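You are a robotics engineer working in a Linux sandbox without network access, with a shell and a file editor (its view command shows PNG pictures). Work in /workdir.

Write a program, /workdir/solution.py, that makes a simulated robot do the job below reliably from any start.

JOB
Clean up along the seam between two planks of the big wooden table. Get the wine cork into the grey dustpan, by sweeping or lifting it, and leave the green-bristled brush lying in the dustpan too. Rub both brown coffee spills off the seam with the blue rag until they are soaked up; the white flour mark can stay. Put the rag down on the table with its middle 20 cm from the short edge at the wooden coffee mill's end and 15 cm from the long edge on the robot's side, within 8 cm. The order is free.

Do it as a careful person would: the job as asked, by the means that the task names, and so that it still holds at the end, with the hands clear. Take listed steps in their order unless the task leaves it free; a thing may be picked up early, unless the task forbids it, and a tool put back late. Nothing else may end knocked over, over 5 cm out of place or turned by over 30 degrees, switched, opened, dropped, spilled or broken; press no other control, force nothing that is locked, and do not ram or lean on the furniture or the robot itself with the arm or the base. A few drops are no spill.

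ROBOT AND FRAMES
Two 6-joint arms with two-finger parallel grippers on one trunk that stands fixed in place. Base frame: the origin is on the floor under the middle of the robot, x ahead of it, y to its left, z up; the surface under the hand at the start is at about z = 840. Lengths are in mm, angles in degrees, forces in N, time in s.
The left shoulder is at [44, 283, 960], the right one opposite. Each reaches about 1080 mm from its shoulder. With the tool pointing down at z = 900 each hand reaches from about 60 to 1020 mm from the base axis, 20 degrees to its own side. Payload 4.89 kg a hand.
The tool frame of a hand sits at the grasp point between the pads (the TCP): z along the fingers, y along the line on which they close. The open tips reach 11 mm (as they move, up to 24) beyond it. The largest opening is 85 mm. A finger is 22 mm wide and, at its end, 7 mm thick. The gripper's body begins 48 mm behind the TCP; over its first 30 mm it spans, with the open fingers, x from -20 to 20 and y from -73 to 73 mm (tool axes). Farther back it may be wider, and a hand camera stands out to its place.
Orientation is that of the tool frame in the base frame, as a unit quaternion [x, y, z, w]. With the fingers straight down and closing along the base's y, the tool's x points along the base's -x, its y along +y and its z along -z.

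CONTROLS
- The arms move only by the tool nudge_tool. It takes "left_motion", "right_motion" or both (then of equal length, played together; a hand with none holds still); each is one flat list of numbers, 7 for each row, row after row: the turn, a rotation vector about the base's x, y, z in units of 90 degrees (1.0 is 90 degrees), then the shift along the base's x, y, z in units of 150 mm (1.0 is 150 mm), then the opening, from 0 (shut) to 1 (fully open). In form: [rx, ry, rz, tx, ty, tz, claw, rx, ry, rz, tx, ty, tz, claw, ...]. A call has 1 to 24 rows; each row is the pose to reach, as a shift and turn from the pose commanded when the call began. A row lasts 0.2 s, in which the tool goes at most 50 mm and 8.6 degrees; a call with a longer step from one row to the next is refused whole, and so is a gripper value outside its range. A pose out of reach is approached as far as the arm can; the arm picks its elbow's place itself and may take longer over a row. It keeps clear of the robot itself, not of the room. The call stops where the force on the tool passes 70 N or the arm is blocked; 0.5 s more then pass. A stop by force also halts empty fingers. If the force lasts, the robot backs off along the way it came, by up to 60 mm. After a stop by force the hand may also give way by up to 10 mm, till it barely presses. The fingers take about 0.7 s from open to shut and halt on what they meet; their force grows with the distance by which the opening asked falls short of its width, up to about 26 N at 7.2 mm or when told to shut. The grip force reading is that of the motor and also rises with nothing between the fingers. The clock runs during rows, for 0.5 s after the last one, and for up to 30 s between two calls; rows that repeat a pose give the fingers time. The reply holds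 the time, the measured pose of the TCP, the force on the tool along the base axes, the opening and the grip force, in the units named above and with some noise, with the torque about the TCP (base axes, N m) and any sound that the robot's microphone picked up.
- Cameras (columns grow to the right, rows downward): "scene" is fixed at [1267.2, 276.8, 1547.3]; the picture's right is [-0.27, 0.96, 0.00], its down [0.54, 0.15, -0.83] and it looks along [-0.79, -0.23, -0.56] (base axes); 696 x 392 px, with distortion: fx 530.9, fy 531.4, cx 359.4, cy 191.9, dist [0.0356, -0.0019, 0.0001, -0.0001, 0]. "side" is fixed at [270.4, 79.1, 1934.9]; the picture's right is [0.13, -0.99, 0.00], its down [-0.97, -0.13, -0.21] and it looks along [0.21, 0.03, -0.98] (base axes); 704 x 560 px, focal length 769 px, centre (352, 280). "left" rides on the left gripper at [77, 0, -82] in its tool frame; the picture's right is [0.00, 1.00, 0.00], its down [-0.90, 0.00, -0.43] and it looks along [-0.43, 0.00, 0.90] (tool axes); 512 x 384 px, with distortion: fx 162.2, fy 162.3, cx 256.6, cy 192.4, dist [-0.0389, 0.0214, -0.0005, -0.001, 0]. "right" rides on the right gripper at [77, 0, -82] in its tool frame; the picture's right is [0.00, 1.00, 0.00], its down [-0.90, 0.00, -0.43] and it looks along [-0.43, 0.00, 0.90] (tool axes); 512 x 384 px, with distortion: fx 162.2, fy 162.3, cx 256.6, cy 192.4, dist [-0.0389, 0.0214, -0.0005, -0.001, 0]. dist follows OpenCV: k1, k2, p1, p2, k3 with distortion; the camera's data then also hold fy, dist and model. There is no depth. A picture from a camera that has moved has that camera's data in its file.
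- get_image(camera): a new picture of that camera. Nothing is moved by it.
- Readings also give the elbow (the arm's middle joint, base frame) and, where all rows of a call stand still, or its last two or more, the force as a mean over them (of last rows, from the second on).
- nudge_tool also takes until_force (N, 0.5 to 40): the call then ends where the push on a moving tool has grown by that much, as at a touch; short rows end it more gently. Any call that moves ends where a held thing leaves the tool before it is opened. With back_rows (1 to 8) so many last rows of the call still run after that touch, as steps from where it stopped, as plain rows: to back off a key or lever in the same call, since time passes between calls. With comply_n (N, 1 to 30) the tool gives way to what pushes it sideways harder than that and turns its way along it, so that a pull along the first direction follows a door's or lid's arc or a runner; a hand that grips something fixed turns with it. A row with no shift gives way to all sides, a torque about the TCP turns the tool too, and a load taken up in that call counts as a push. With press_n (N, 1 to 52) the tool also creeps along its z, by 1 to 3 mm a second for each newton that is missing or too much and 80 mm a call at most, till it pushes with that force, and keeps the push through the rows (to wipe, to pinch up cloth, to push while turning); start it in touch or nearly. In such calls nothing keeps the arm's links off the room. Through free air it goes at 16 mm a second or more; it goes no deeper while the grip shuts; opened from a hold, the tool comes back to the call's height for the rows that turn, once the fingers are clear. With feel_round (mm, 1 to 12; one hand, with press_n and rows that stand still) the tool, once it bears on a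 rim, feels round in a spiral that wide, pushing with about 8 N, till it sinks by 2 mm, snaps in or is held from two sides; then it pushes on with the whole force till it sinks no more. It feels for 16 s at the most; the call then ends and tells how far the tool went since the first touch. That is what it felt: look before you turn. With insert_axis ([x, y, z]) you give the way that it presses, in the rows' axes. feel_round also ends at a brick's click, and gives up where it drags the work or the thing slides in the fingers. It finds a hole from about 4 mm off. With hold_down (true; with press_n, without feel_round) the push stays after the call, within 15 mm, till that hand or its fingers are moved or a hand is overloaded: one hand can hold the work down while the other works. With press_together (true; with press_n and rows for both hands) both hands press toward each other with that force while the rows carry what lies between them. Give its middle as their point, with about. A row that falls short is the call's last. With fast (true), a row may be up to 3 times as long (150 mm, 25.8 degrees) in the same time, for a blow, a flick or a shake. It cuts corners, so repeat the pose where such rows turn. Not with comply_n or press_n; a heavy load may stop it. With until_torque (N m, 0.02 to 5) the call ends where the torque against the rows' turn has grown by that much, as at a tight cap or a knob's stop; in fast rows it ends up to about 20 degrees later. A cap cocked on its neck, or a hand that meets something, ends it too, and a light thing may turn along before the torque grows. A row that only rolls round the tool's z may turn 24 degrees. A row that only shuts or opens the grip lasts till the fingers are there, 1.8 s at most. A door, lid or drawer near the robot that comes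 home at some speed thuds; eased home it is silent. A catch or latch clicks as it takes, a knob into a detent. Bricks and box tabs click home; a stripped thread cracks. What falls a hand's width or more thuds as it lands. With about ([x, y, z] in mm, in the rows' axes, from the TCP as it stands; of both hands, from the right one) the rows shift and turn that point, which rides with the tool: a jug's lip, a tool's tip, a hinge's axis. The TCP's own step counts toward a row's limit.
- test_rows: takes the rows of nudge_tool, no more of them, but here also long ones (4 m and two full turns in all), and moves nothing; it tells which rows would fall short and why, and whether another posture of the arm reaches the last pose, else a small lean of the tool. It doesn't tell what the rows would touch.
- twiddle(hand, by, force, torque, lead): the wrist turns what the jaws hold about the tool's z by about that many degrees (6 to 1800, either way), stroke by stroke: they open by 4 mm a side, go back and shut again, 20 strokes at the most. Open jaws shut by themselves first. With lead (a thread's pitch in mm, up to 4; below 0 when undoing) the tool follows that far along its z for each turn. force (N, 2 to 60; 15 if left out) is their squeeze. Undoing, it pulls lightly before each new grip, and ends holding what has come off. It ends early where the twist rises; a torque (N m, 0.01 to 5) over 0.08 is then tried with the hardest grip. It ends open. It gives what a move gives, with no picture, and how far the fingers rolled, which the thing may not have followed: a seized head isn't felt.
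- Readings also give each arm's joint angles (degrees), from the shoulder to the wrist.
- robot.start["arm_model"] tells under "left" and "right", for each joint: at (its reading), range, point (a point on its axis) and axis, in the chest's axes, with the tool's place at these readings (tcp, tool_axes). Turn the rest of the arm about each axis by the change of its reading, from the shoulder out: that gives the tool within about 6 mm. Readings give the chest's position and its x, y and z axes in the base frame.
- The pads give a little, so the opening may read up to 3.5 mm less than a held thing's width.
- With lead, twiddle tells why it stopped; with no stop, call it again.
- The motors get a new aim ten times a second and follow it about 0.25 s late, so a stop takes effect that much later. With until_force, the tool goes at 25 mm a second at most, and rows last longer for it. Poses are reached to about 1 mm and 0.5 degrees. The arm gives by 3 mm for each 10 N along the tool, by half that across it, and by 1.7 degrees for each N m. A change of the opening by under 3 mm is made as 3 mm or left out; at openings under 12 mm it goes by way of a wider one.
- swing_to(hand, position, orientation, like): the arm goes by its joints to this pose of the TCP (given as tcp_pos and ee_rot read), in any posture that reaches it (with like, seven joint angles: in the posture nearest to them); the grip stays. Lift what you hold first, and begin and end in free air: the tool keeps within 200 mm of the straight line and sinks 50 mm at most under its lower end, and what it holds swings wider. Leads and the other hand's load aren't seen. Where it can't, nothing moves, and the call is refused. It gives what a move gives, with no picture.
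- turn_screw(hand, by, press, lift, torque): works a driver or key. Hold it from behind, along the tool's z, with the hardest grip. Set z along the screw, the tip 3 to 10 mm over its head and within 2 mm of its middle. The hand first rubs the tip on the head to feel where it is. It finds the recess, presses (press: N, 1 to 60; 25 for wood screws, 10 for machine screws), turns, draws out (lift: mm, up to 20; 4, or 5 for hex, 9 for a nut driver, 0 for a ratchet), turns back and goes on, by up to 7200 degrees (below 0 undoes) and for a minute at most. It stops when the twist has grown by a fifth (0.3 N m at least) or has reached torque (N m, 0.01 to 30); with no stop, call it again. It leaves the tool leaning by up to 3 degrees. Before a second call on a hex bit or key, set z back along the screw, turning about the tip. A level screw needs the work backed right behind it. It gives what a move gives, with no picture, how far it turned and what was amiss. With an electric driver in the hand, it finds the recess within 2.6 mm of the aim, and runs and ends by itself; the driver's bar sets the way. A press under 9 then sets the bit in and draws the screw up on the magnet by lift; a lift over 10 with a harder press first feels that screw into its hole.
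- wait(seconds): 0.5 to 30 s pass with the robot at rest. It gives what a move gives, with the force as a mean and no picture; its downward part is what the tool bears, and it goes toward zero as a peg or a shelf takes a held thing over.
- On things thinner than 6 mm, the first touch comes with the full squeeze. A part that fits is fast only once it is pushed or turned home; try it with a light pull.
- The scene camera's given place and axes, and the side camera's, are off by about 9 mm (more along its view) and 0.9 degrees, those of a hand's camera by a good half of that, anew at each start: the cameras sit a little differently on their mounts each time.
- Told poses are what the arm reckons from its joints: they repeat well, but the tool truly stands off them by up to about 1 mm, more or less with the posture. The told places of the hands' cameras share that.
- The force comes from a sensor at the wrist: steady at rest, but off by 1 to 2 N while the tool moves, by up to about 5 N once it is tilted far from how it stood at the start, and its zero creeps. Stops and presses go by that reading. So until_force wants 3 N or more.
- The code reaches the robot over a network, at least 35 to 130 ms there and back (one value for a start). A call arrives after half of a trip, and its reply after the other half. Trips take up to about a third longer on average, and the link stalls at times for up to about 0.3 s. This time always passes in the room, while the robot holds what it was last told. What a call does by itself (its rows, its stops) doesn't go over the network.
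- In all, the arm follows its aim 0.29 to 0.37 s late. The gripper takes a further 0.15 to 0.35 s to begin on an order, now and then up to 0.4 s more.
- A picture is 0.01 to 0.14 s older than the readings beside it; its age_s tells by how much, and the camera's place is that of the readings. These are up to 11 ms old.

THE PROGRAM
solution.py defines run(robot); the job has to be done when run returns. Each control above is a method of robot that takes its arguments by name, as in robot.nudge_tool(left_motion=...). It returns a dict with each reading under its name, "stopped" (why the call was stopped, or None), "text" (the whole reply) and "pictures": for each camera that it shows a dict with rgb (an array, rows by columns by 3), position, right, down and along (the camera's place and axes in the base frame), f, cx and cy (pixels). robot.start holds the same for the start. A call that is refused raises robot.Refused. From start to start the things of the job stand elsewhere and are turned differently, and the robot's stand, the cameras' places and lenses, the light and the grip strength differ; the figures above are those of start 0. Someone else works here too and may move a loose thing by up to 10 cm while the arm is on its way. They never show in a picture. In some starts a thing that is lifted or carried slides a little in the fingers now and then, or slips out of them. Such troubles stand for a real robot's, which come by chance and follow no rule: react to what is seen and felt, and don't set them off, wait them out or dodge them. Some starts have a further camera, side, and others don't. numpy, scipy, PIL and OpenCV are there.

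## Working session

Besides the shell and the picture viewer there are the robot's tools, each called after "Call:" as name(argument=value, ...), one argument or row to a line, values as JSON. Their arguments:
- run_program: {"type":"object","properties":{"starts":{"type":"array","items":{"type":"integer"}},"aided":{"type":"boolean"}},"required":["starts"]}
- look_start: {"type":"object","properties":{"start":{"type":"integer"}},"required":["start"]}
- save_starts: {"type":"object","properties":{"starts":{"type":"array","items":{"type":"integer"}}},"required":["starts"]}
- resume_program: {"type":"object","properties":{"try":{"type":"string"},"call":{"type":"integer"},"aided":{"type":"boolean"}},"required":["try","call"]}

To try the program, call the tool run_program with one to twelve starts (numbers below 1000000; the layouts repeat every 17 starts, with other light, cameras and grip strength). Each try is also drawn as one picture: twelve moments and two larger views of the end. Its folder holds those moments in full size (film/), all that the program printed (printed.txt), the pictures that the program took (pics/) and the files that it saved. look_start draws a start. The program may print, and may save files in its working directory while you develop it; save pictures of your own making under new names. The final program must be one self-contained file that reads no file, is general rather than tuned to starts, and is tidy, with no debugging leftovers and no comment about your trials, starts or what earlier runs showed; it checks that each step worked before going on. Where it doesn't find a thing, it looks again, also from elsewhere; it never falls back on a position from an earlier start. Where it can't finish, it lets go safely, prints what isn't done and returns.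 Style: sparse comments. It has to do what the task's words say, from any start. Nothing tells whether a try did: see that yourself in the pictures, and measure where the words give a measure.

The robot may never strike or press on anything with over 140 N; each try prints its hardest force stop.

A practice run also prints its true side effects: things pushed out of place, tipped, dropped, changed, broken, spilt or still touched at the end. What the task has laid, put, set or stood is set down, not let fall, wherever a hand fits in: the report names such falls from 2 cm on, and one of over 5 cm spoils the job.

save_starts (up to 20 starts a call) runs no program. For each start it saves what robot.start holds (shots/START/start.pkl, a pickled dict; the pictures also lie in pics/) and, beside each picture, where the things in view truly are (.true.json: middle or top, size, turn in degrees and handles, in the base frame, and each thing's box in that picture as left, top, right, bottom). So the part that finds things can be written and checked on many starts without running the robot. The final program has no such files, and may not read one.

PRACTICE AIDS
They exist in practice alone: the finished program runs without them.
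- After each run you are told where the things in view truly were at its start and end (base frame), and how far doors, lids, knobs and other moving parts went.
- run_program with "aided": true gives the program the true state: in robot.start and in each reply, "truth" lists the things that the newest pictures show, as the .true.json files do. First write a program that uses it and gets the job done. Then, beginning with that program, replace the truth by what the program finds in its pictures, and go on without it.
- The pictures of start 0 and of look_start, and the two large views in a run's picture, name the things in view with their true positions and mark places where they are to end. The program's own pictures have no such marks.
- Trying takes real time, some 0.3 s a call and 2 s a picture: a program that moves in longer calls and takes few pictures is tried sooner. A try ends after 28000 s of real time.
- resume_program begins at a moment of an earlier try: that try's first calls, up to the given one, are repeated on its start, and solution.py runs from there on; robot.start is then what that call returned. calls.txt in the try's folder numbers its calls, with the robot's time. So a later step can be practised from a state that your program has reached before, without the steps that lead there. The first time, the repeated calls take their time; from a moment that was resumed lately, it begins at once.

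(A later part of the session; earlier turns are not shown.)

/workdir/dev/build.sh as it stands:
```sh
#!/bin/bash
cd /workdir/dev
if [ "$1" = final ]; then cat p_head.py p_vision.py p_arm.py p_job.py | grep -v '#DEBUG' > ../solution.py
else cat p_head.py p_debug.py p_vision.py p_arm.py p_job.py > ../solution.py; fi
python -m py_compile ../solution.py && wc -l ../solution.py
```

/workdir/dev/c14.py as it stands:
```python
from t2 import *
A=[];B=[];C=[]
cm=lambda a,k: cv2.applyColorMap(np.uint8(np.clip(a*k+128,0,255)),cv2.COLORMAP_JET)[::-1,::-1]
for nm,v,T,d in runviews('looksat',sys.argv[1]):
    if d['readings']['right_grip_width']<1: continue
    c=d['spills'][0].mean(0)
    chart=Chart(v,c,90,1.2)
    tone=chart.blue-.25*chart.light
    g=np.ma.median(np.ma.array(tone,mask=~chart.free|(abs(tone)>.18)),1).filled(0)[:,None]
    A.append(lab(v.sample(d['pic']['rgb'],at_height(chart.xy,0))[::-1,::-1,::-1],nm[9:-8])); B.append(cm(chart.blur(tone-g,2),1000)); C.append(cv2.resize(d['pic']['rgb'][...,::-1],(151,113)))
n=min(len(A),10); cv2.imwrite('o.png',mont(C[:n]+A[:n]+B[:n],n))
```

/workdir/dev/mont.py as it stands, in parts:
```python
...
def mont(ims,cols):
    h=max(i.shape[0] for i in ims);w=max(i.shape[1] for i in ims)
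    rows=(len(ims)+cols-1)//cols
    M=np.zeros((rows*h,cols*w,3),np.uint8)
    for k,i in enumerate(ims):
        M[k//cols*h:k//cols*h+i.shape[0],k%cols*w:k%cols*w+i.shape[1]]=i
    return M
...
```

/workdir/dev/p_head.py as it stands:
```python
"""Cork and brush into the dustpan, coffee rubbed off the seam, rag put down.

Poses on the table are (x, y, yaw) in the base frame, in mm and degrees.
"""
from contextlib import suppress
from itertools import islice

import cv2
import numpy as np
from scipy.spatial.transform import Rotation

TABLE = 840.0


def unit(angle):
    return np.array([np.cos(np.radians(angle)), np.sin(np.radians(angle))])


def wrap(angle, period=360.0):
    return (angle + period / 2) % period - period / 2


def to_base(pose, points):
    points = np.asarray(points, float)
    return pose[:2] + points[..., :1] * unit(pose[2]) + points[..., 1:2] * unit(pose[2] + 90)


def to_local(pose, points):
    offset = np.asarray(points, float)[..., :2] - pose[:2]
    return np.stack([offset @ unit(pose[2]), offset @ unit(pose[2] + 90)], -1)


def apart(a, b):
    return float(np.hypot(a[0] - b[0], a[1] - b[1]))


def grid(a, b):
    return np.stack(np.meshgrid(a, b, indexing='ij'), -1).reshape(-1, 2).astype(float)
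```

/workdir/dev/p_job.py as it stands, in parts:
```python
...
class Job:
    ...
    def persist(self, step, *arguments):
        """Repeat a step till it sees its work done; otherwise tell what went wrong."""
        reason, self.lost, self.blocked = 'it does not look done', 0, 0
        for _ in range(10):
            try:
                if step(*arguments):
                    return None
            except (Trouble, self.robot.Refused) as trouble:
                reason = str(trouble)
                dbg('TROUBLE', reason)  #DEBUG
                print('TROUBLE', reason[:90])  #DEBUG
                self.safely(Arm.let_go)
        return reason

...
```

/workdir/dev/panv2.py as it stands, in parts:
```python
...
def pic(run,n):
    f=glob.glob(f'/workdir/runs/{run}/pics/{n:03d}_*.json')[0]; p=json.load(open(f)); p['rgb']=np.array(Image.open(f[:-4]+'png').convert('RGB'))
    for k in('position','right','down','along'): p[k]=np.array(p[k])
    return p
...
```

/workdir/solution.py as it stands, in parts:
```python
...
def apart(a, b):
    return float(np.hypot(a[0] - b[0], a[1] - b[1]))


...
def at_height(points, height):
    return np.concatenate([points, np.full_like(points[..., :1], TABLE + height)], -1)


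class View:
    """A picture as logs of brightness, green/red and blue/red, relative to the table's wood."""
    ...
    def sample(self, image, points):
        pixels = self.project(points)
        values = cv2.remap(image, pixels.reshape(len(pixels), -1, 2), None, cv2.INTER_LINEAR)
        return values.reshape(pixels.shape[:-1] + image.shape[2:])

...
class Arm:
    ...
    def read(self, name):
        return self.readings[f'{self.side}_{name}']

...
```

```bash
cd /workdir/dev; grep -h -E 'stain' ../runs/012_*/log.txt | paste - - ; sed -i 's/n=min(len(A),10)/n=min(len(A),12)/' c14.py; python c14.py '012_*'; ./build.sh final; cd ..;  awk 'length>120{print FILENAME":"FNR": "length}' solution.py; grep -c -i -E 'debug|dbg|truth' solution.py; sed -n '/^# -* the job/,$p' solution.py
```

```text
    score stain [-0.025, -0.016, -0.009, 0.0] 1.0	stain 0.0
    score stain [-0.016, -0.012, -0.006, 0.001] 1.0	stain 0.0
    score stain [-0.022, -0.017, -0.009, 0.001] 1.0	stain 0.0
    score stain [-0.016, -0.014, -0.008, 0.0] 1.0	stain 0.0
    score stain [-0.013, -0.012, -0.006, 0.0] 1.0	stain 0.0
    score stain [-0.012, -0.011, -0.004, 0.002] 1.0	stain 0.0
    score stain [-0.019, -0.016, -0.009, -0.0] 1.0	stain 0.0
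    score stain [-0.011, -0.008, -0.005, 0.001] 1.0	stain 0.0
    score stain [-0.022, -0.016, -0.01, -0.0] 1.0	stain 0.0
    score stain [-0.022, -0.013, -0.006, 0.001] 1.0	stain 0.0
    score stain [-0.028, -0.021, -0.011, -0.0] 1.0	stain 0.0
    score stain [-0.017, -0.012, -0.007, 0.002] 1.0	stain 0.0
867 ../solution.py
0
# ---------------------------------------------------------------- the job

FINDERS = {'cork': find_cork, 'brush': find_brush, 'pan': find_pan, 'rag': find_rag, 'corner': find_corner}
SYMMETRY = {'cork': 180, 'brush': 360}
# Discs (along, across, radius) that cover a thing.
BODIES = {'cork': np.array([[a, 0, 11] for a in (-12, 0, 12)], float),
          'brush': np.array([[a, 0, 10] for a in range(-95, 41, 15)]
                            + [[a, b, 7] for a in (50, 73, 97) for b in (-11, 11)], float)}
# Poses in the pan, in its own frame; the brush fits only aslant.
SPOTS = {'cork': np.array([[155, -48, 0], [155, 48, 0], [155, -70, 0], [155, 70, 0]], float),
         'brush': np.array([[110, 0, turn] for turn in (55, 125, -55, -125)], float)}
# From the table's near corner at the coffee mill's end, which is the end to the robot's right.
RAG_GOAL = (150, 200)
LOOKOUTS = [(570, 40, 340), (540, -160, 320), (700, 100, 300), (520, 280, 340)]
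GRIP_HEIGHT, CARRY_LIFT = 26.5, 32


def in_pan(name, pose, pan):
    along, across = to_local(pan, to_base(pose, BODIES[name][:, :2])).T
    return along.min() > 22 and along.max() < 215 and abs(across).max() < 118


def off_pan(points, pan):
    """The way from the pan's nearest point to each of these, and its length."""
    ways = points - to_base(pan, np.clip(to_local(pan, points), [0, -123], [215, 123]))
    return ways, np.linalg.norm(ways, axis=1, keepdims=True)


def rub_path(spill, pan, overshoot):
    """Close strokes both ways, begun away from the pan; toward it they pass the spill by overshoot at most."""
    ends = np.array([spill.min(0) - 8, spill.max(0) + 8])
    if pan is not None:
        ends = np.where(spill.mean(0) > to_base(pan, [110, 0]), ends[::-1], ends)
    xs, ys = (np.linspace(a, b, int(abs(b - a) / 13) + 2) for a, b in ends.T)
    path = [(x, y) for k, x in enumerate(xs) for y in ys[::(-1) ** k]]
    path += [(x, y) for k, y in enumerate(ys) for x in xs[::(-1) ** k]]
    path = np.array(path + path[::-1])
    if pan is None:
        return path
    clearance = np.clip(off_pan(spill, pan)[1].min() - overshoot, 17, 45)
    ways, gaps = off_pan(path, pan)
    return (path + ways * np.maximum(clearance - gaps, 0) / np.maximum(gaps, 1))[gaps[:, 0] > 1]


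class Job:
    def __init__(self, robot):
        self.robot, self.readings = robot, dict(robot.start)
        self.left, self.right = (Arm(robot, side, self.readings) for side in ('left', 'right'))
        self.woods, self.places = {}, {}
        self.spills, self.wiped, self.overshoot = [], [], -3
        self.lost = self.blocked = 0

    # ---- looking

    def look(self, camera):
        arm = {'left': self.left, 'right': self.right}.get(camera)
        reply = self.robot.get_image(camera=camera)
        view = View(reply['pictures'][camera], self.woods.get(camera), arm and (arm.pos, arm.turned, arm.width))
        self.woods.setdefault(camera, view.wood)
        return view

    def make_room(self, arm):
        (self.right if arm is self.left else self.left).park()

    def survey(self, arm, names):
        """Pictures from one place after another; the named things are noted as they turn up."""
        self.make_room(arm)
        fixed = [camera for camera in ('scene', 'side') if camera in self.robot.start['pictures']]
        first = self.lost % len(LOOKOUTS)
        for lookout in LOOKOUTS[first:] + LOOKOUTS[:first] + fixed:
            if lookout not in fixed:
                x, y, height = lookout
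                arm.rise(200)
                arm.opening = 0
                arm.move([x, arm.sign * y, TABLE + height], 0)
            view = self.look(lookout if lookout in fixed else arm.side)
            for name in names:
                if self.places.get(name) is None:
                    self.places[name] = FINDERS[name](view)
            yield view

    def locate(self, arm, *needed, also=()):
        views = self.survey(arm, needed + also)
        while missing := [name for name in needed if self.places.get(name) is None]:
            if next(views, None) is None:
                raise Trouble(f"cannot see the {' or the '.join(missing)}")

    def follow(self, name, view):
        """Find a thing again where it was; tells how much it has moved."""
        before, seen = self.places[name], FINDERS[name](view, self.places[name])
        self.places[name] = seen
        if seen is None:
            self.lost += 1
            raise Trouble(f'the {name} is not where it was')
        return apart(seen, before) + abs(wrap(seen[2] - before[2], 180))

    def hover(self, arm, name, height):
        """Bring the hand over a thing, with the camera on the side it points to."""
        pose = self.places[name]
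        arm.rise(height)
        yaw = arm.turn_for(pose, pose[2] + 180, SYMMETRY[name]) if name in SYMMETRY else 0
        arm.move([*pose[:2], TABLE + height], yaw)

    def close_in(self, arm, name, *heights):
        """Look at a thing from each height in turn, and begin again whenever it has moved."""
        for _ in range(5):
            for height in heights:
                self.hover(arm, name, height)
                view = self.look(arm.side)
                if self.follow(name, view) > 20 + height / 10:
                    break
            else:
                return view
        raise Trouble(f'the {name} does not lie still')

    # ---- cork and brush

    def stow(self, name):
        seen_earlier = self.places.get('pan') is not None
        self.locate(self.left, 'pan', name, also=('cork', 'brush'))
        stops = [[*self.places[name][:2], TABLE + 60], [*to_base(self.places['pan'], [155, 0]), TABLE + 60]]
        arm = min(self.left, self.right, key=lambda arm: max(2, *map(arm.lean, stops)))
        self.make_room(arm)
        arm.rise(150)
        arm.opening = 40 if self.blocked % 2 else 55
        view = self.close_in(arm, name, 150)
        if seen_earlier:
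            self.follow('pan', view)
        if in_pan(name, self.places[name], self.places['pan']):
            return True
        self.pick(arm, name)
        try:
            self.put(arm, name)
        finally:
            self.places[name] = arm.grasp
        return False

    def pick(self, arm, name):
        self.hover(arm, name, 62)
        if self.follow(name, self.look(arm.side)) > 25:
            self.close_in(arm, name, 150, 62)
        self.hover(arm, name, 34)
        ground = arm.pos[2] - tip_length(arm.width) if arm.touch(TABLE + 12) else TABLE
        if ground > TABLE + 9:
            self.blocked += 1
            raise Trouble(f'the fingers do not get down beside the {name}')
        if name == 'brush' and self.follow(name, self.look(arm.side)) > 22:
            raise Trouble('the brush has moved')
        arm.move([*arm.pos[:2], ground + GRIP_HEIGHT])
        arm.grip(0)
        if not 12 < arm.width < 29:
            arm.grip(55)
            raise Trouble(f'no good grip on the {name}')
        arm.move(arm.pos + [0, 0, CARRY_LIFT], step=15)

    def choose_spot(self, arm, name):
        """A pose in the pan that is clear of the other thing and takes little turning."""
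        pan, other = self.places['pan'], 'brush' if name == 'cork' else 'cork'

        def cost(spot):
            wanted = pan[2] + spot[2] + 180
            yaw = arm.turn_for(to_base(pan, spot[:2]), wanted, SYMMETRY[name])
            gap = np.inf
            if self.places.get(other) is not None:
                mine = np.vstack([BODIES[name], [[0, -20, 14], [0, 20, 14]]])
                theirs = to_local(spot, to_local(pan, to_base(self.places[other], BODIES[other][:, :2])))
                gap = np.min(np.linalg.norm(mine[:, None, :2] - theirs, axis=-1) - mine[:, 2:] - BODIES[other][:, 2])
            return 50 * (abs(wrap(yaw - wanted, SYMMETRY[name])) - min(gap, 15)) + abs(yaw - arm.yaw) + abs(spot[1])

        return min(SPOTS[name], key=cost)

    def put(self, arm, name):
        """Carry the thing in through the pan's mouth, low unless a wall is in the way, and set it down."""
        spot, height, slide = self.choose_spot(arm, name), arm.pos[2], 0.0
        along, across = to_local(self.places['pan'], arm.pos)
        if along > -20 and (abs(across) > 60 or along > 200):
            arm.rise(105)
            height = TABLE + 105

        def aim(along):
            pan = self.places['pan']
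            place = to_base(pan, [along, spot[1]]) - slide * unit(pan[2] + spot[2])
            return [*place, height], arm.turn_for(place, pan[2] + spot[2] + 180, SYMMETRY[name])

        for along in (-70, spot[0]):
            for _ in range(3):
                arm.move(*aim(along), step=25)
                view = self.look(arm.side)
                self.follow('pan', view)
                if name == 'brush':
                    held = find_brush(view, arm.grasp, height - TABLE - GRIP_HEIGHT)
                    slide = slide if held is None else np.clip(to_local(arm.grasp, held)[0], -40, 40)
                if apart(aim(along)[0], arm.pos) < (25 if along < 0 else 12):
                    break
        if not arm.holding:
            raise Trouble(f'the {name} has slipped out')
        arm.touch(TABLE + 20)
        arm.grip(38)
        arm.rise(150)

    # ---- spills and rag

    def looks_at(self, spill):
        """Close pictures of a spill from several sides, past whatever hangs from the hand."""
        self.right.rise(200)
        for turn in (-60, -95, -130):
            self.right.move([*(spill.mean(0) - [0, 150]), TABLE + 200], turn)
            yield self.look('right')

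    def seek_spills(self):
        for view in self.survey(self.right, ('rag', 'corner')):
            for hint in find_spills(view):
                if all(apart(hint.mean(0), known.mean(0)) > 70 for known in self.spills + self.wiped):
                    closer = (spill for near in self.looks_at(hint) for spill in find_spills(near)
                              if apart(spill.mean(0), hint.mean(0)) < 60)
                    self.spills += islice(closer, 1)
            if len(self.spills + self.wiped) >= 2:
                break
        if not self.spills:
            raise Trouble('cannot see a spill')

    def pinch_rag(self):
        arm = self.right
        self.locate(arm, 'rag')
        arm.rise(200)
        arm.opening = 68
        self.close_in(arm, 'rag', 220)
        middle = self.places['rag']
        self.hover(arm, 'rag', 110)
        # From so near the fingers hide part of the rag: this look only tells whether it has moved.
        if self.follow('rag', self.look('right')) > 35:
            self.close_in(arm, 'rag', 220)
            middle = self.places['rag']
        self.places['rag'] = None
        arm.move([*middle[:2], TABLE + 50])
        arm.touch(TABLE + 5)
        arm.grip(0, rows=6, press_n=8)
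        arm.rise(200)
        if not arm.holding:
            raise Trouble('the rag did not come up')

    def lower_rag(self, place):
        arm = self.right
        arm.move([*place, TABLE + 200], 0)
        arm.move([*place, TABLE + 55])
        if not arm.touch(TABLE + 15) or not arm.holding:
            raise Trouble('the rag is not under the fingers')

    def rub(self, spill):
        arm, path = self.right, rub_path(spill, self.places.get('pan'), self.overshoot)
        if not len(path):
            raise Trouble('the dustpan is in the way')
        self.lower_rag(path[0])
        rows = [arm.pos[:2]]
        for point in path:
            count = int(apart(point, rows[-1]) / 16) + 1
            rows += list(np.linspace(rows[-1], point, count + 1)[1:])
        for first in range(1, len(rows), 24):
            places = [np.append(point, arm.pos[2]) for point in rows[first:first + 24]]
            arm.play([(place, arm.attitude(place, 0)) for place in places], press_n=10)
            if not arm.holding:
                raise Trouble('the rag has slipped out')

    def wipe(self):
        self.make_room(self.right)
        if not self.spills:
            self.seek_spills()
        self.locate(self.right, 'corner')
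        if not self.right.holding:
            self.pinch_rag()
        spill = self.spills[0]
        self.rub(spill)
        areas = (stain_area(view, spill, self.places['corner']) for view in self.looks_at(spill))
        left = next((area for area in areas if area is not None), np.inf)
        if left < 50:
            self.wiped.append(self.spills.pop(0))
        else:
            self.spills, self.overshoot = self.spills[1:] + [spill], 8
        return len(self.wiped) >= 2 and not self.spills

    def lay_rag(self):
        arm = self.right
        self.make_room(arm)
        self.locate(arm, 'corner')
        if not arm.holding:
            self.locate(arm, 'rag')
            corner = find_corner(self.close_in(arm, 'rag', 260))
            if corner is not None:
                self.places['corner'] = corner
            if apart(self.places['rag'], to_base(self.places['corner'], RAG_GOAL)) < 40:
                return True
            self.pinch_rag()
        goal = to_base(self.places['corner'], RAG_GOAL)
        self.lower_rag(goal)
        arm.move(arm.pos + [0, 0, 5])
        arm.grip(60)
        arm.rise(260)
        self.places['rag'] = np.append(goal, 0)
        return False

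    # ---- keeping at it

    def persist(self, step, *arguments):
        """Repeat a step till it sees its work done; otherwise tell what went wrong."""
        reason, self.lost, self.blocked = 'it does not look done', 0, 0
        for _ in range(10):
            try:
                if step(*arguments):
                    return None
            except (Trouble, self.robot.Refused) as trouble:
                reason = str(trouble)
                self.safely(Arm.let_go)
        return reason

    def safely(self, action):
        for arm in (self.left, self.right):
            with suppress(Trouble, self.robot.Refused):
                action(arm)


def run(robot):
    job, faults = Job(robot), {}
    try:
        for name in ('cork', 'brush'):
            faults[f'{name} into the dustpan'] = job.persist(job.stow, name)
        faults['spills rubbed off'] = job.persist(job.wipe)
        faults['rag put down'] = job.persist(job.lay_rag)
        # The rag has passed close by the pan, so look into it afresh.
        job.places.update(pan=None, cork=None, brush=None)
        for name in ('cork', 'brush'):
            faults[f'{name} into the dustpan'] = job.persist(job.stow, name)
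    finally:
        job.safely(Arm.let_go)
        job.safely(Arm.park)
    for step, reason in faults.items():
        print(f'Not done: {step} ({reason})' if reason else f'Done: {step}')
```

View /workdir/dev/o.png

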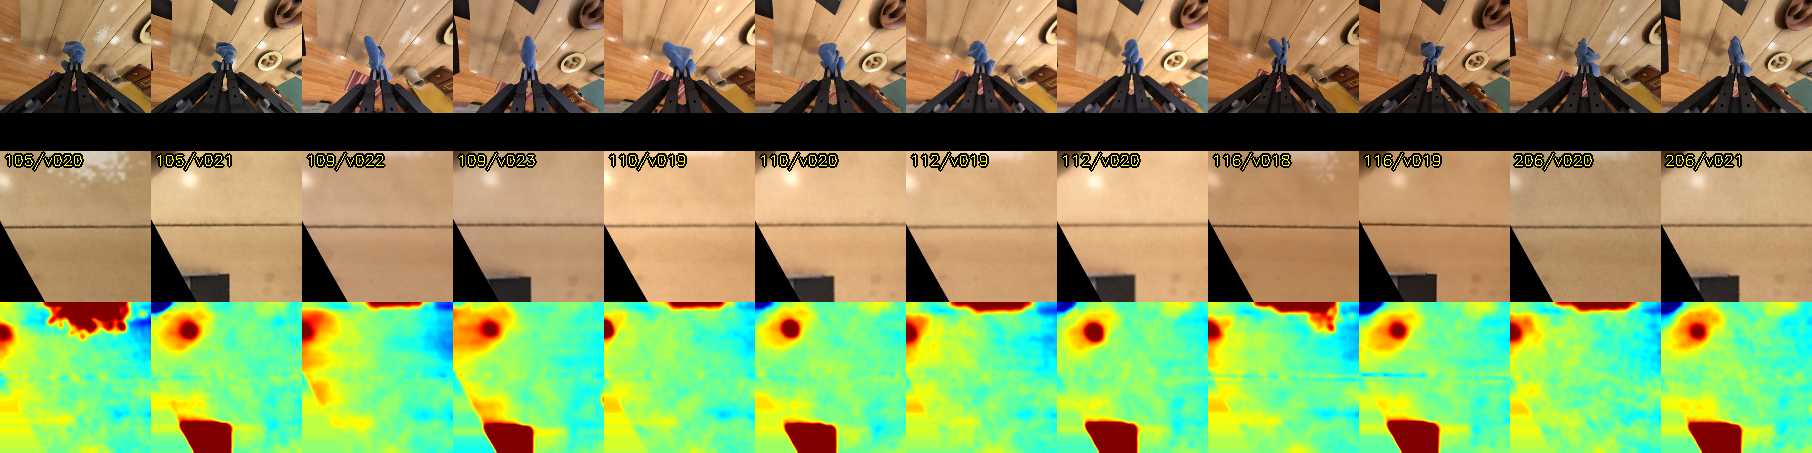

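```bash
cd /workdir/dev; python - <<'E'
s=open('p_job.py').read()
a="                print('TROUBLE', reason[:90])  #DEBUG\n"; assert a in s
s=s.replace(a,"                print('Setback:', reason.split(';')[0])\n")
open('p_job.py','w').write(s)
E
./build.sh final; cd ..; cp solution.py dev/final_v2.py; md5sum solution.py; grep -n 'print' solution.py
```

```text
868 ../solution.py
de1672a2b0aae40dd20761bed8bdd998  solution.py
843:                print('Setback:', reason.split(';')[0])
868:        print(f'Not done: {step} ({reason})' if reason else f'Done: {step}')
```

Call:
run_program(
  starts=[307,308,310,311,312,313,314,315,317,318,319,321],
)

```text
start 307: the program ran to its end; ended at 230 s after 103 calls; force stops 0; side effects: none; picture: runs/013_start307/film.png
truly, at the start (base frame, mm): cork middle [646.0, 7.0, 850.0], turned -98.0 degrees; dustpan middle [500.0, 308.0, 872.0], turned -90.0 degrees; pastry brush middle [426.0, -160.0, 846.0], turned 67.0 degrees; blue rag middle [767.0, -258.0, 841.0], its own corners [[880.0, -347.0, 841.0], [858.0, -151.0, 841.0], [661.0, -172.0, 841.0], [683.0, -368.0, 841.0]], 100% lying open; preparing table top [830.0, 680.0, 840.0], turned 90.0 degrees; walnut middle [802.0, 252.0, 857.0], turned -166.0 degrees
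truly, at the end (base frame, mm): cork middle [553.0, 291.0, 854.0], turned -91.0 degrees; dustpan middle [500.0, 308.0, 872.0], turned -90.0 degrees; pastry brush middle [502.0, 244.0, 850.0], turned 145.0 degrees; blue rag middle [542.0, -164.0, 853.0], its own corners [[597.0, -197.0, 845.0], [620.0, -138.0, 844.0], [516.0, -130.0, 842.0], [515.0, -202.0, 842.0]], 26% lying open
truly, parts that move: coffee mill crank turns from 0 (shut) to 360 (open) degrees: 0 at the start, 0 to 0 on the way, 0 at the end; coffee mill drawer slides from 0 (shut) to 70 (open) mm: 0 at the start, 0 to 0 on the way, 0 at the end
Done: cork into the dustpan
Done: brush into the dustpan
Done: spills rubbed off
Done: rag put down

start 308: the program ran to its end; ended at 243 s after 102 calls; force stops 0; side effects: none; picture: runs/013_start308/film.png
truly, at the start (base frame, mm): cork middle [537.0, 63.0, 850.0], turned -103.0 degrees; dustpan middle [450.0, 358.0, 872.0], turned -90.0 degrees; pastry brush middle [490.0, -124.0, 846.0], turned -175.0 degrees; blue rag middle [717.0, -208.0, 841.0], its own corners [[830.0, -297.0, 841.0], [808.0, -101.0, 841.0], [611.0, -122.0, 841.0], [633.0, -318.0, 841.0]], 100% lying open; preparing table top [780.0, 730.0, 840.0], turned 90.0 degrees; bean jug middle [904.0, -222.0, 896.0], turned -70.0 degrees; walnut middle [752.0, 302.0, 857.0], turned -166.0 degrees; nut bowl middle [780.0, 320.0, 859.0], turned 90.0 degrees; walnut middle [795.0, 311.0, 859.0], turned -31.0 degrees; walnut middle [780.0, 353.0, 857.0], turned 86.0 degrees
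truly, at the end (base frame, mm): cork middle [493.0, 354.0, 854.0], turned -91.0 degrees; dustpan middle [450.0, 358.0, 872.0], turned -90.0 degrees; pastry brush middle [457.0, 302.0, 849.0], turned 146.0 degrees; blue rag middle [486.0, -138.0, 850.0], its own corners [[478.0, -187.0, 845.0], [544.0, -116.0, 841.0], [433.0, -113.0, 846.0], [426.0, -171.0, 841.0]], 36% lying open; preparing table top [780.0, 730.0, 840.0], turned 90.0 degrees; orange half middle [750.0, 585.0, 871.0], turned 90.0 degrees; orange half middle [750.0, 675.0, 871.0], turned 90.0 degrees; fruit board middle [750.0, 630.0, 847.0], turned 94.0 degrees
truly, parts that move: coffee mill crank turns from 0 (shut) to 360 (open) degrees: 0 at the start, 0 to 0 on the way, 0 at the end; coffee mill drawer slides from 0 (shut) to 70 (open) mm: 0 at the start, 0 to 0 on the way, 0 at the end
Done: cork into the dustpan
Done: brush into the dustpan
Done: spills rubbed off
Done: rag put down

start 310: the program ran to its end; ended at 233 s after 103 calls; force stops 0; side effects: none; picture: runs/013_start310/film.png
truly, at the start (base frame, mm): cork middle [546.0, 56.0, 850.0], turned -143.0 degrees; dustpan middle [500.0, 308.0, 872.0], turned -90.0 degrees; pastry brush middle [443.0, -75.0, 846.0], turned 127.0 degrees; blue rag middle [767.0, -258.0, 841.0], its own corners [[880.0, -347.0, 841.0], [858.0, -151.0, 841.0], [661.0, -172.0, 841.0], [683.0, -368.0, 841.0]], 100% lying open; preparing table top [830.0, 680.0, 840.0], turned 90.0 degrees; walnut middle [802.0, 252.0, 857.0], turned -166.0 degrees; nut bowl middle [830.0, 270.0, 859.0], turned 90.0 degrees; walnut middle [830.0, 303.0, 857.0], turned 86.0 degrees; walnut middle [845.0, 261.0, 859.0], turned -31.0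 degrees
truly, at the end (base frame, mm): cork middle [554.0, 296.0, 854.0], turned -90.0 degrees; dustpan middle [500.0, 308.0, 872.0], turned -90.0 degrees; pastry brush middle [501.0, 247.0, 849.0], turned 149.0 degrees; blue rag middle [539.0, -172.0, 851.0], its own corners [[595.0, -189.0, 841.0], [599.0, -147.0, 843.0], [498.0, -180.0, 841.0], [496.0, -193.0, 846.0]], 30% lying open; preparing table top [830.0, 680.0, 840.0], turned 90.0 degrees
truly, parts that move: coffee mill drawer slides from 0 (shut) to 70 (open) mm: 0 at the start, 0 to 0 on the way, 0 at the end
Done: cork into the dustpan
Done: brush into the dustpan
Done: spills rubbed off
Done: rag put down

start 311: the program ran to its end; ended at 254 s after 105 calls; force stops 0; side effects: none; picture: runs/013_start311/film.png
truly, at the start (base frame, mm): cork middle [546.0, 39.0, 850.0], turned 168.0 degrees; dustpan middle [450.0, 308.0, 872.0], turned -90.0 degrees; pastry brush middle [408.0, -84.0, 846.0], turned 5.0 degrees; blue rag middle [717.0, -258.0, 841.0], its own corners [[830.0, -347.0, 841.0], [808.0, -151.0, 841.0], [611.0, -172.0, 841.0], [633.0, -368.0, 841.0]], 100% lying open; walnut middle [752.0, 252.0, 857.0], turned -166.0 degrees; nut bowl middle [780.0, 270.0, 859.0], turned 90.0 degrees; walnut middle [780.0, 303.0, 857.0], turned 86.0 degrees; walnut middle [795.0, 261.0, 859.0], turned -31.0 degrees; bean jug middle [904.0, -272.0, 896.0], turned -70.0 degrees
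truly, at the end (base frame, mm): cork middle [496.0, 287.0, 854.0], turned 91.0 degrees; dustpan middle [450.0, 308.0, 872.0], turned -90.0 degrees; pastry brush middle [445.0, 243.0, 850.0], turned 142.0 degrees; blue rag middle [485.0, -188.0, 856.0], its own corners [[549.0, -204.0, 843.0], [510.0, -159.0, 842.0], [483.0, -161.0, 841.0], [461.0, -261.0, 841.0]], 33% lying open; orange half middle [750.0, 535.0, 871.0], turned 90.0 degrees; orange half middle [750.0, 625.0, 871.0], turned 90.0 degrees; fruit board middle [750.0, 580.0, 847.0], turned 94.0 degrees
truly, parts that move: coffee mill drawer slides from 0 (shut) to 70 (open) mm: 0 at the start, 0 to 0 on the way, 0 at the end
Done: cork into the dustpan
Done: brush into the dustpan
Done: spills rubbed off
Done: rag put down

start 312: the program ran to its end; ended at 261 s after 124 calls; force stops 0; side effects: none; picture: runs/013_start312/film.png
truly, at the start (base frame, mm): cork middle [582.0, 7.0, 850.0], turned 48.0 degrees; dustpan middle [500.0, 358.0, 872.0], turned -90.0 degrees; pastry brush middle [554.0, -146.0, 846.0], turned 104.0 degrees; blue rag middle [767.0, -208.0, 841.0], its own corners [[880.0, -297.0, 841.0], [858.0, -101.0, 841.0], [661.0, -122.0, 841.0], [683.0, -318.0, 841.0]], 100% lying open; walnut middle [802.0, 302.0, 857.0], turned -166.0 degrees
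truly, at the end (base frame, mm): cork middle [554.0, 336.0, 854.0], turned 90.0 degrees; dustpan middle [500.0, 358.0, 872.0], turned -90.0 degrees; pastry brush middle [499.0, 295.0, 849.0], turned 148.0 degrees; blue rag middle [537.0, -127.0, 853.0], its own corners [[594.0, -155.0, 846.0], [571.0, -98.0, 841.0], [478.0, -145.0, 841.0], [504.0, -120.0, 844.0]], 25% lying open
truly, parts that move: coffee mill drawer slides from 0 (shut) to 70 (open) mm: 0 at the start, 0 to 0 on the way, 0 at the end; coffee mill crank turns from 0 (shut) to 360 (open) degrees: 0 at the start, 0 to 0 on the way, 0 at the end
Setback: stopped in row 11 (left hand): the held thing left the tool
Done: cork into the dustpan
Done: brush into the dustpan
Done: spills rubbed off
Done: rag put down

start 313: the program ran to its end; ended at 235 s after 109 calls; force stops 0; side effects: none; picture: runs/013_start313/film.png
truly, at the start (base frame, mm): cork middle [536.0, 73.0, 850.0], turned 128.0 degrees; dustpan middle [450.0, 358.0, 872.0], turned -90.0 degrees; pastry brush middle [385.0, -122.0, 846.0], turned 66.0 degrees; blue rag middle [717.0, -208.0, 841.0], its own corners [[830.0, -297.0, 841.0], [808.0, -101.0, 841.0], [611.0, -122.0, 841.0], [633.0, -318.0, 841.0]], 100% lying open; preparing table top [780.0, 730.0, 840.0], turned 90.0 degrees; walnut middle [752.0, 302.0, 857.0], turned -166.0 degrees; bean jug middle [904.0, -222.0, 896.0], turned -70.0 degrees; nut bowl middle [780.0, 320.0, 859.0], turned 90.0 degrees; walnut middle [780.0, 353.0, 857.0], turned 86.0 degrees; walnut middle [795.0, 311.0, 859.0], turned -31.0 degrees
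truly, at the end (base frame, mm): cork middle [501.0, 345.0, 854.0], turned 89.0 degrees; dustpan middle [450.0, 358.0, 872.0], turned -90.0 degrees; pastry brush middle [448.0, 289.0, 850.0], turned 145.0 degrees; blue rag middle [484.0, -129.0, 855.0], its own corners [[541.0, -161.0, 852.0], [532.0, -88.0, 841.0], [470.0, -100.0, 848.0], [427.0, -152.0, 842.0]], 32% lying open; orange half middle [750.0, 585.0, 871.0], turned 90.0 degrees; orange half middle [750.0, 675.0, 871.0], turned 90.0 degrees; fruit board middle [750.0, 630.0, 847.0], turned 94.0 degrees
truly, parts that move: coffee mill drawer slides from 0 (shut) to 70 (open) mm: 0 at the start, 0 to 0 on the way, 0 at the end
Done: cork into the dustpan
Done: brush into the dustpan
Done: spills rubbed off
Done: rag put down

start 314: the program ran to its end; ended at 220 s after 100 calls; force stops 0; side effects: none; picture: runs/013_start314/film.png
truly, at the start (base frame, mm): cork middle [587.0, -44.0, 850.0], turned 151.0 degrees; dustpan middle [500.0, 358.0, 872.0], turned -90.0 degrees; pastry brush middle [508.0, -188.0, 846.0], turned -174.0 degrees; blue rag middle [767.0, -208.0, 841.0], its own corners [[880.0, -297.0, 841.0], [858.0, -101.0, 841.0], [661.0, -122.0, 841.0], [683.0, -318.0, 841.0]], 100% lying open; preparing table top [830.0, 730.0, 840.0], turned 90.0 degrees; walnut middle [802.0, 302.0, 857.0], turned -166.0 degrees; nut bowl middle [830.0, 320.0, 859.0], turned 90.0 degrees; walnut middle [830.0, 353.0, 857.0], turned 86.0 degrees; walnut middle [845.0, 311.0, 859.0], turned -31.0 degrees
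truly, at the end (base frame, mm): cork middle [548.0, 339.0, 854.0], turned 89.0 degrees; dustpan middle [500.0, 358.0, 872.0], turned -90.0 degrees; pastry brush middle [496.0, 293.0, 849.0], turned 146.0 degrees; blue rag middle [529.0, -124.0, 853.0], its own corners [[579.0, -140.0, 843.0], [571.0, -72.0, 841.0], [491.0, -104.0, 841.0], [481.0, -165.0, 843.0]], 36% lying open
truly, parts that move: coffee mill drawer slides from 0 (shut) to 70 (open) mm: 0 at the start, 0 to 0 on the way, 0 at the end
Done: cork into the dustpan
Done: brush into the dustpan
Done: spills rubbed off
Done: rag put down

start 315: the program ran to its end; ended at 259 s after 110 calls; force stops 0; side effects: none; picture: runs/013_start315/film.png
truly, at the start (base frame, mm): cork middle [494.0, 13.0, 850.0], turned 124.0 degrees; dustpan middle [474.0, 270.0, 872.0], turned -117.0 degrees; pastry brush middle [450.0, -198.0, 846.0], turned -89.0 degrees; blue rag middle [717.0, -308.0, 841.0], its own corners [[830.0, -397.0, 841.0], [808.0, -201.0, 841.0], [611.0, -222.0, 841.0], [633.0, -418.0, 841.0]], 100% lying open; preparing table top [780.0, 630.0, 840.0], turned 90.0 degrees
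truly, at the end (base frame, mm): cork middle [512.0, 230.0, 854.0], turned 61.0 degrees; dustpan middle [474.0, 270.0, 872.0], turned -117.0 degrees; pastry brush middle [447.0, 217.0, 850.0], turned -62.0 degrees; blue rag middle [496.0, -248.0, 852.0], its own corners [[515.0, -282.0, 841.0], [570.0, -225.0, 842.0], [461.0, -201.0, 841.0], [447.0, -276.0, 843.0]], 26% lying open; preparing table top [780.0, 630.0, 840.0], turned 90.0 degrees; orange half middle [750.0, 575.0, 871.0], turned 90.0 degrees; orange half middle [750.0, 485.0, 871.0], turned 90.0 degrees; juice glass middle [750.0, 710.0, 881.0], turned 90.0 degrees; fruit board middle [750.0, 530.0, 847.0], turned 94.0 degrees
truly, parts that move: coffee mill drawer slides from 0 (shut) to 70 (open) mm: 0 at the start, 0 to 0 on the way, 0 at the end
Done: cork into the dustpan
Done: brush into the dustpan
Done: spills rubbed off
Done: rag put down

start 317: the program ran to its end; ended at 251 s after 111 calls; force stops 0; side effects: none; picture: runs/013_start317/film.png
truly, at the start (base frame, mm): cork middle [663.0, -100.0, 850.0], turned -6.0 degrees; dustpan middle [550.0, 358.0, 872.0], turned -90.0 degrees; pastry brush middle [590.0, -239.0, 846.0], turned -8.0 degrees; blue rag middle [817.0, -208.0, 841.0], its own corners [[930.0, -297.0, 841.0], [908.0, -101.0, 841.0], [711.0, -122.0, 841.0], [733.0, -318.0, 841.0]], 100% lying open; preparing table top [880.0, 730.0, 840.0], turned 90.0 degrees; walnut middle [852.0, 302.0, 857.0], turned -166.0 degrees; walnut middle [880.0, 353.0, 857.0], turned 86.0 degrees; nut bowl middle [880.0, 320.0, 859.0], turned 90.0 degrees; walnut middle [895.0, 311.0, 859.0], turned -31.0 degrees; orange half middle [850.0, 585.0,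 871.0], turned 90.0 degrees
truly, at the end (base frame, mm): cork middle [598.0, 346.0, 854.0], turned -90.0 degrees; dustpan middle [550.0, 358.0, 872.0], turned -90.0 degrees; pastry brush middle [553.0, 299.0, 849.0], turned 143.0 degrees; blue rag middle [577.0, -131.0, 852.0], its own corners [[617.0, -156.0, 841.0], [622.0, -113.0, 845.0], [528.0, -124.0, 841.0], [551.0, -171.0, 845.0]], 31% lying open; preparing table top [880.0, 730.0, 840.0], turned 90.0 degrees
truly, parts that move: coffee mill drawer slides from 0 (shut) to 70 (open) mm: 0 at the start, 0 to 0 on the way, 0 at the end
Setback: the brush has moved
Done: cork into the dustpan
Done: brush into the dustpan
Done: spills rubbed off
Done: rag put down

start 318: the program ran to its end; ended at 254 s after 106 calls; force stops 0; side effects: none; picture: runs/013_start318/film.png
truly, at the start (base frame, mm): cork middle [548.0, -25.0, 850.0], turned -64.0 degrees; dustpan middle [500.0, 308.0, 872.0], turned -90.0 degrees; pastry brush middle [422.0, -189.0, 846.0], turned -100.0 degrees; blue rag middle [767.0, -258.0, 841.0], its own corners [[880.0, -347.0, 841.0], [858.0, -151.0, 841.0], [661.0, -172.0, 841.0], [683.0, -368.0, 841.0]], 100% lying open; preparing table top [830.0, 680.0, 840.0], turned 90.0 degrees; walnut middle [802.0, 252.0, 857.0], turned -166.0 degrees; nut bowl middle [830.0, 270.0, 859.0], turned 90.0 degrees; walnut middle [830.0, 303.0, 857.0], turned 86.0 degrees; walnut middle [845.0, 261.0, 859.0], turned -31.0 degrees
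truly, at the end (base frame, mm): cork middle [549.0, 291.0, 854.0], turned -90.0 degrees; dustpan middle [500.0, 308.0, 872.0], turned -90.0 degrees; pastry brush middle [503.0, 251.0, 850.0], turned -37.0 degrees; blue rag middle [539.0, -183.0, 852.0], its own corners [[609.0, -173.0, 842.0], [594.0, -162.0, 841.0], [497.0, -157.0, 844.0], [508.0, -221.0, 844.0]], 29% lying open
truly, parts that move: coffee mill drawer slides from 0 (shut) to 70 (open) mm: 0 at the start, 0 to 0 on the way, 0 at the end
Done: cork into the dustpan
Done: brush into the dustpan
Done: spills rubbed off
Done: rag put down

start 319: the program ran to its end; ended at 261 s after 107 calls; force stops 0; side effects: none; picture: runs/013_start319/film.png
truly, at the start (base frame, mm): cork middle [519.0, -25.0, 850.0], turned -148.0 degrees; dustpan middle [500.0, 308.0, 872.0], turned -90.0 degrees; pastry brush middle [468.0, -135.0, 846.0], turned -26.0 degrees; blue rag middle [767.0, -258.0, 841.0], its own corners [[880.0, -347.0, 841.0], [858.0, -151.0, 841.0], [661.0, -172.0, 841.0], [683.0, -368.0, 841.0]], 100% lying open; preparing table top [830.0, 680.0, 840.0], turned 90.0 degrees; walnut middle [802.0, 252.0, 857.0], turned -166.0 degrees; nut bowl middle [830.0, 270.0, 859.0], turned 90.0 degrees; walnut middle [845.0, 262.0, 859.0], turned -31.0 degrees; walnut middle [830.0, 304.0, 857.0], turned 86.0 degrees
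truly, at the end (base frame, mm): cork middle [549.0, 298.0, 854.0], turned -90.0 degrees; dustpan middle [500.0, 308.0, 872.0], turned -90.0 degrees; pastry brush middle [507.0, 250.0, 849.0], turned 141.0 degrees; blue rag middle [541.0, -176.0, 852.0], its own corners [[588.0, -203.0, 842.0], [592.0, -125.0, 841.0], [523.0, -153.0, 841.0], [499.0, -225.0, 842.0]], 30% lying open
truly, parts that move: coffee mill crank turns from 0 (shut) to 360 (open) degrees: 0 at the start, 0 to 0 on the way, 0 at the end; coffee mill drawer slides from 0 (shut) to 70 (open) mm: 0 at the start, 0 to 0 on the way, 0 at the end
Done: cork into the dustpan
Done: brush into the dustpan
Done: spills rubbed off
Done: rag put down

start 321: the program ran to its end; ended at 251 s after 106 calls; force stops 0; side effects: none; picture: runs/013_start321/film.png
truly, at the start (base frame, mm): cork middle [602.0, -28.0, 850.0], turned 59.0 degrees; dustpan middle [550.0, 358.0, 872.0], turned -90.0 degrees; pastry brush middle [501.0, -239.0, 846.0], turned -82.0 degrees; blue rag middle [817.0, -208.0, 841.0], its own corners [[930.0, -297.0, 841.0], [908.0, -101.0, 841.0], [711.0, -122.0, 841.0], [733.0, -318.0, 841.0]], 100% lying open
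truly, at the end (base frame, mm): cork middle [592.0, 343.0, 854.0], turned 90.0 degrees; dustpan middle [550.0, 358.0, 872.0], turned -90.0 degrees; pastry brush middle [552.0, 297.0, 850.0], turned -37.0 degrees; blue rag middle [584.0, -136.0, 852.0], its own corners [[622.0, -156.0, 843.0], [627.0, -133.0, 841.0], [562.0, -109.0, 841.0], [533.0, -167.0, 842.0]], 28% lying open
truly, parts that move: coffee mill drawer slides from 0 (shut) to 70 (open) mm: 0 at the start, 0 to 0 on the way, 0 at the end
Done: cork into the dustpan
Done: brush into the dustpan
Done: spills rubbed off
Done: rag put down
```

```bash
cd /workdir/dev; cat > endv.py <<'E'
from panv2 import *
RAG={307:(767,-258,542,-164),308:(717,-208,486,-138),310:(767,-258,539,-172),311:(717,-258,485,-188),312:(767,-208,537,-127),313:(717,-208,484,-129),314:(767,-208,529,-124),315:(717,-308,496,-248),317:(817,-208,577,-131),318:(767,-258,539,-183),319:(767,-258,541,-176),321:(817,-208,584,-136)}
ims=[]
for s,(a,b,x,y) in RAG.items():
    run=f'013_start{s}'; off=np.array([a-767,b+258]); print(s,'rag off goal',round(apart((x,y),np.array([530,-180])+off)))
    L=[int(f.split('/')[-1][:3]) for f in sorted(glob.glob(f'/workdir/runs/{run}/pics/*_left.json'))]
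    S=[n for n in L if n and pic(run,n)['position'][2]>1250]
    pair=[]
    for n in (S[0],S[-1]):
        P=pic(run,n); v=View(P)
        xy=np.stack(np.meshgrid(np.arange(330,790,2.)+off[0],np.arange(-400,400,2.)+off[1],indexing='ij'),-1)
        pair.append(v.sample(P['rgb'],at_height(xy,0))[...,::-1])
    ims.append(lab(np.ascontiguousarray(np.hstack(pair)),str(s)))
cv2.imwrite('o.png',mont(ims,2))
E
python endv.py; cmp ../solution.py final_v2.py && cmp ../solution.py ../runs/013_start321/solution.py && echo same
```

```text
307 rag off goal 20
308 rag off goal 10
310 rag off goal 12
311 rag off goal 9
312 rag off goal 8
313 rag off goal 4
314 rag off goal 6
315 rag off goal 24
317 rag off goal 3
318 rag off goal 9
319 rag off goal 12
321 rag off goal 7
same
```

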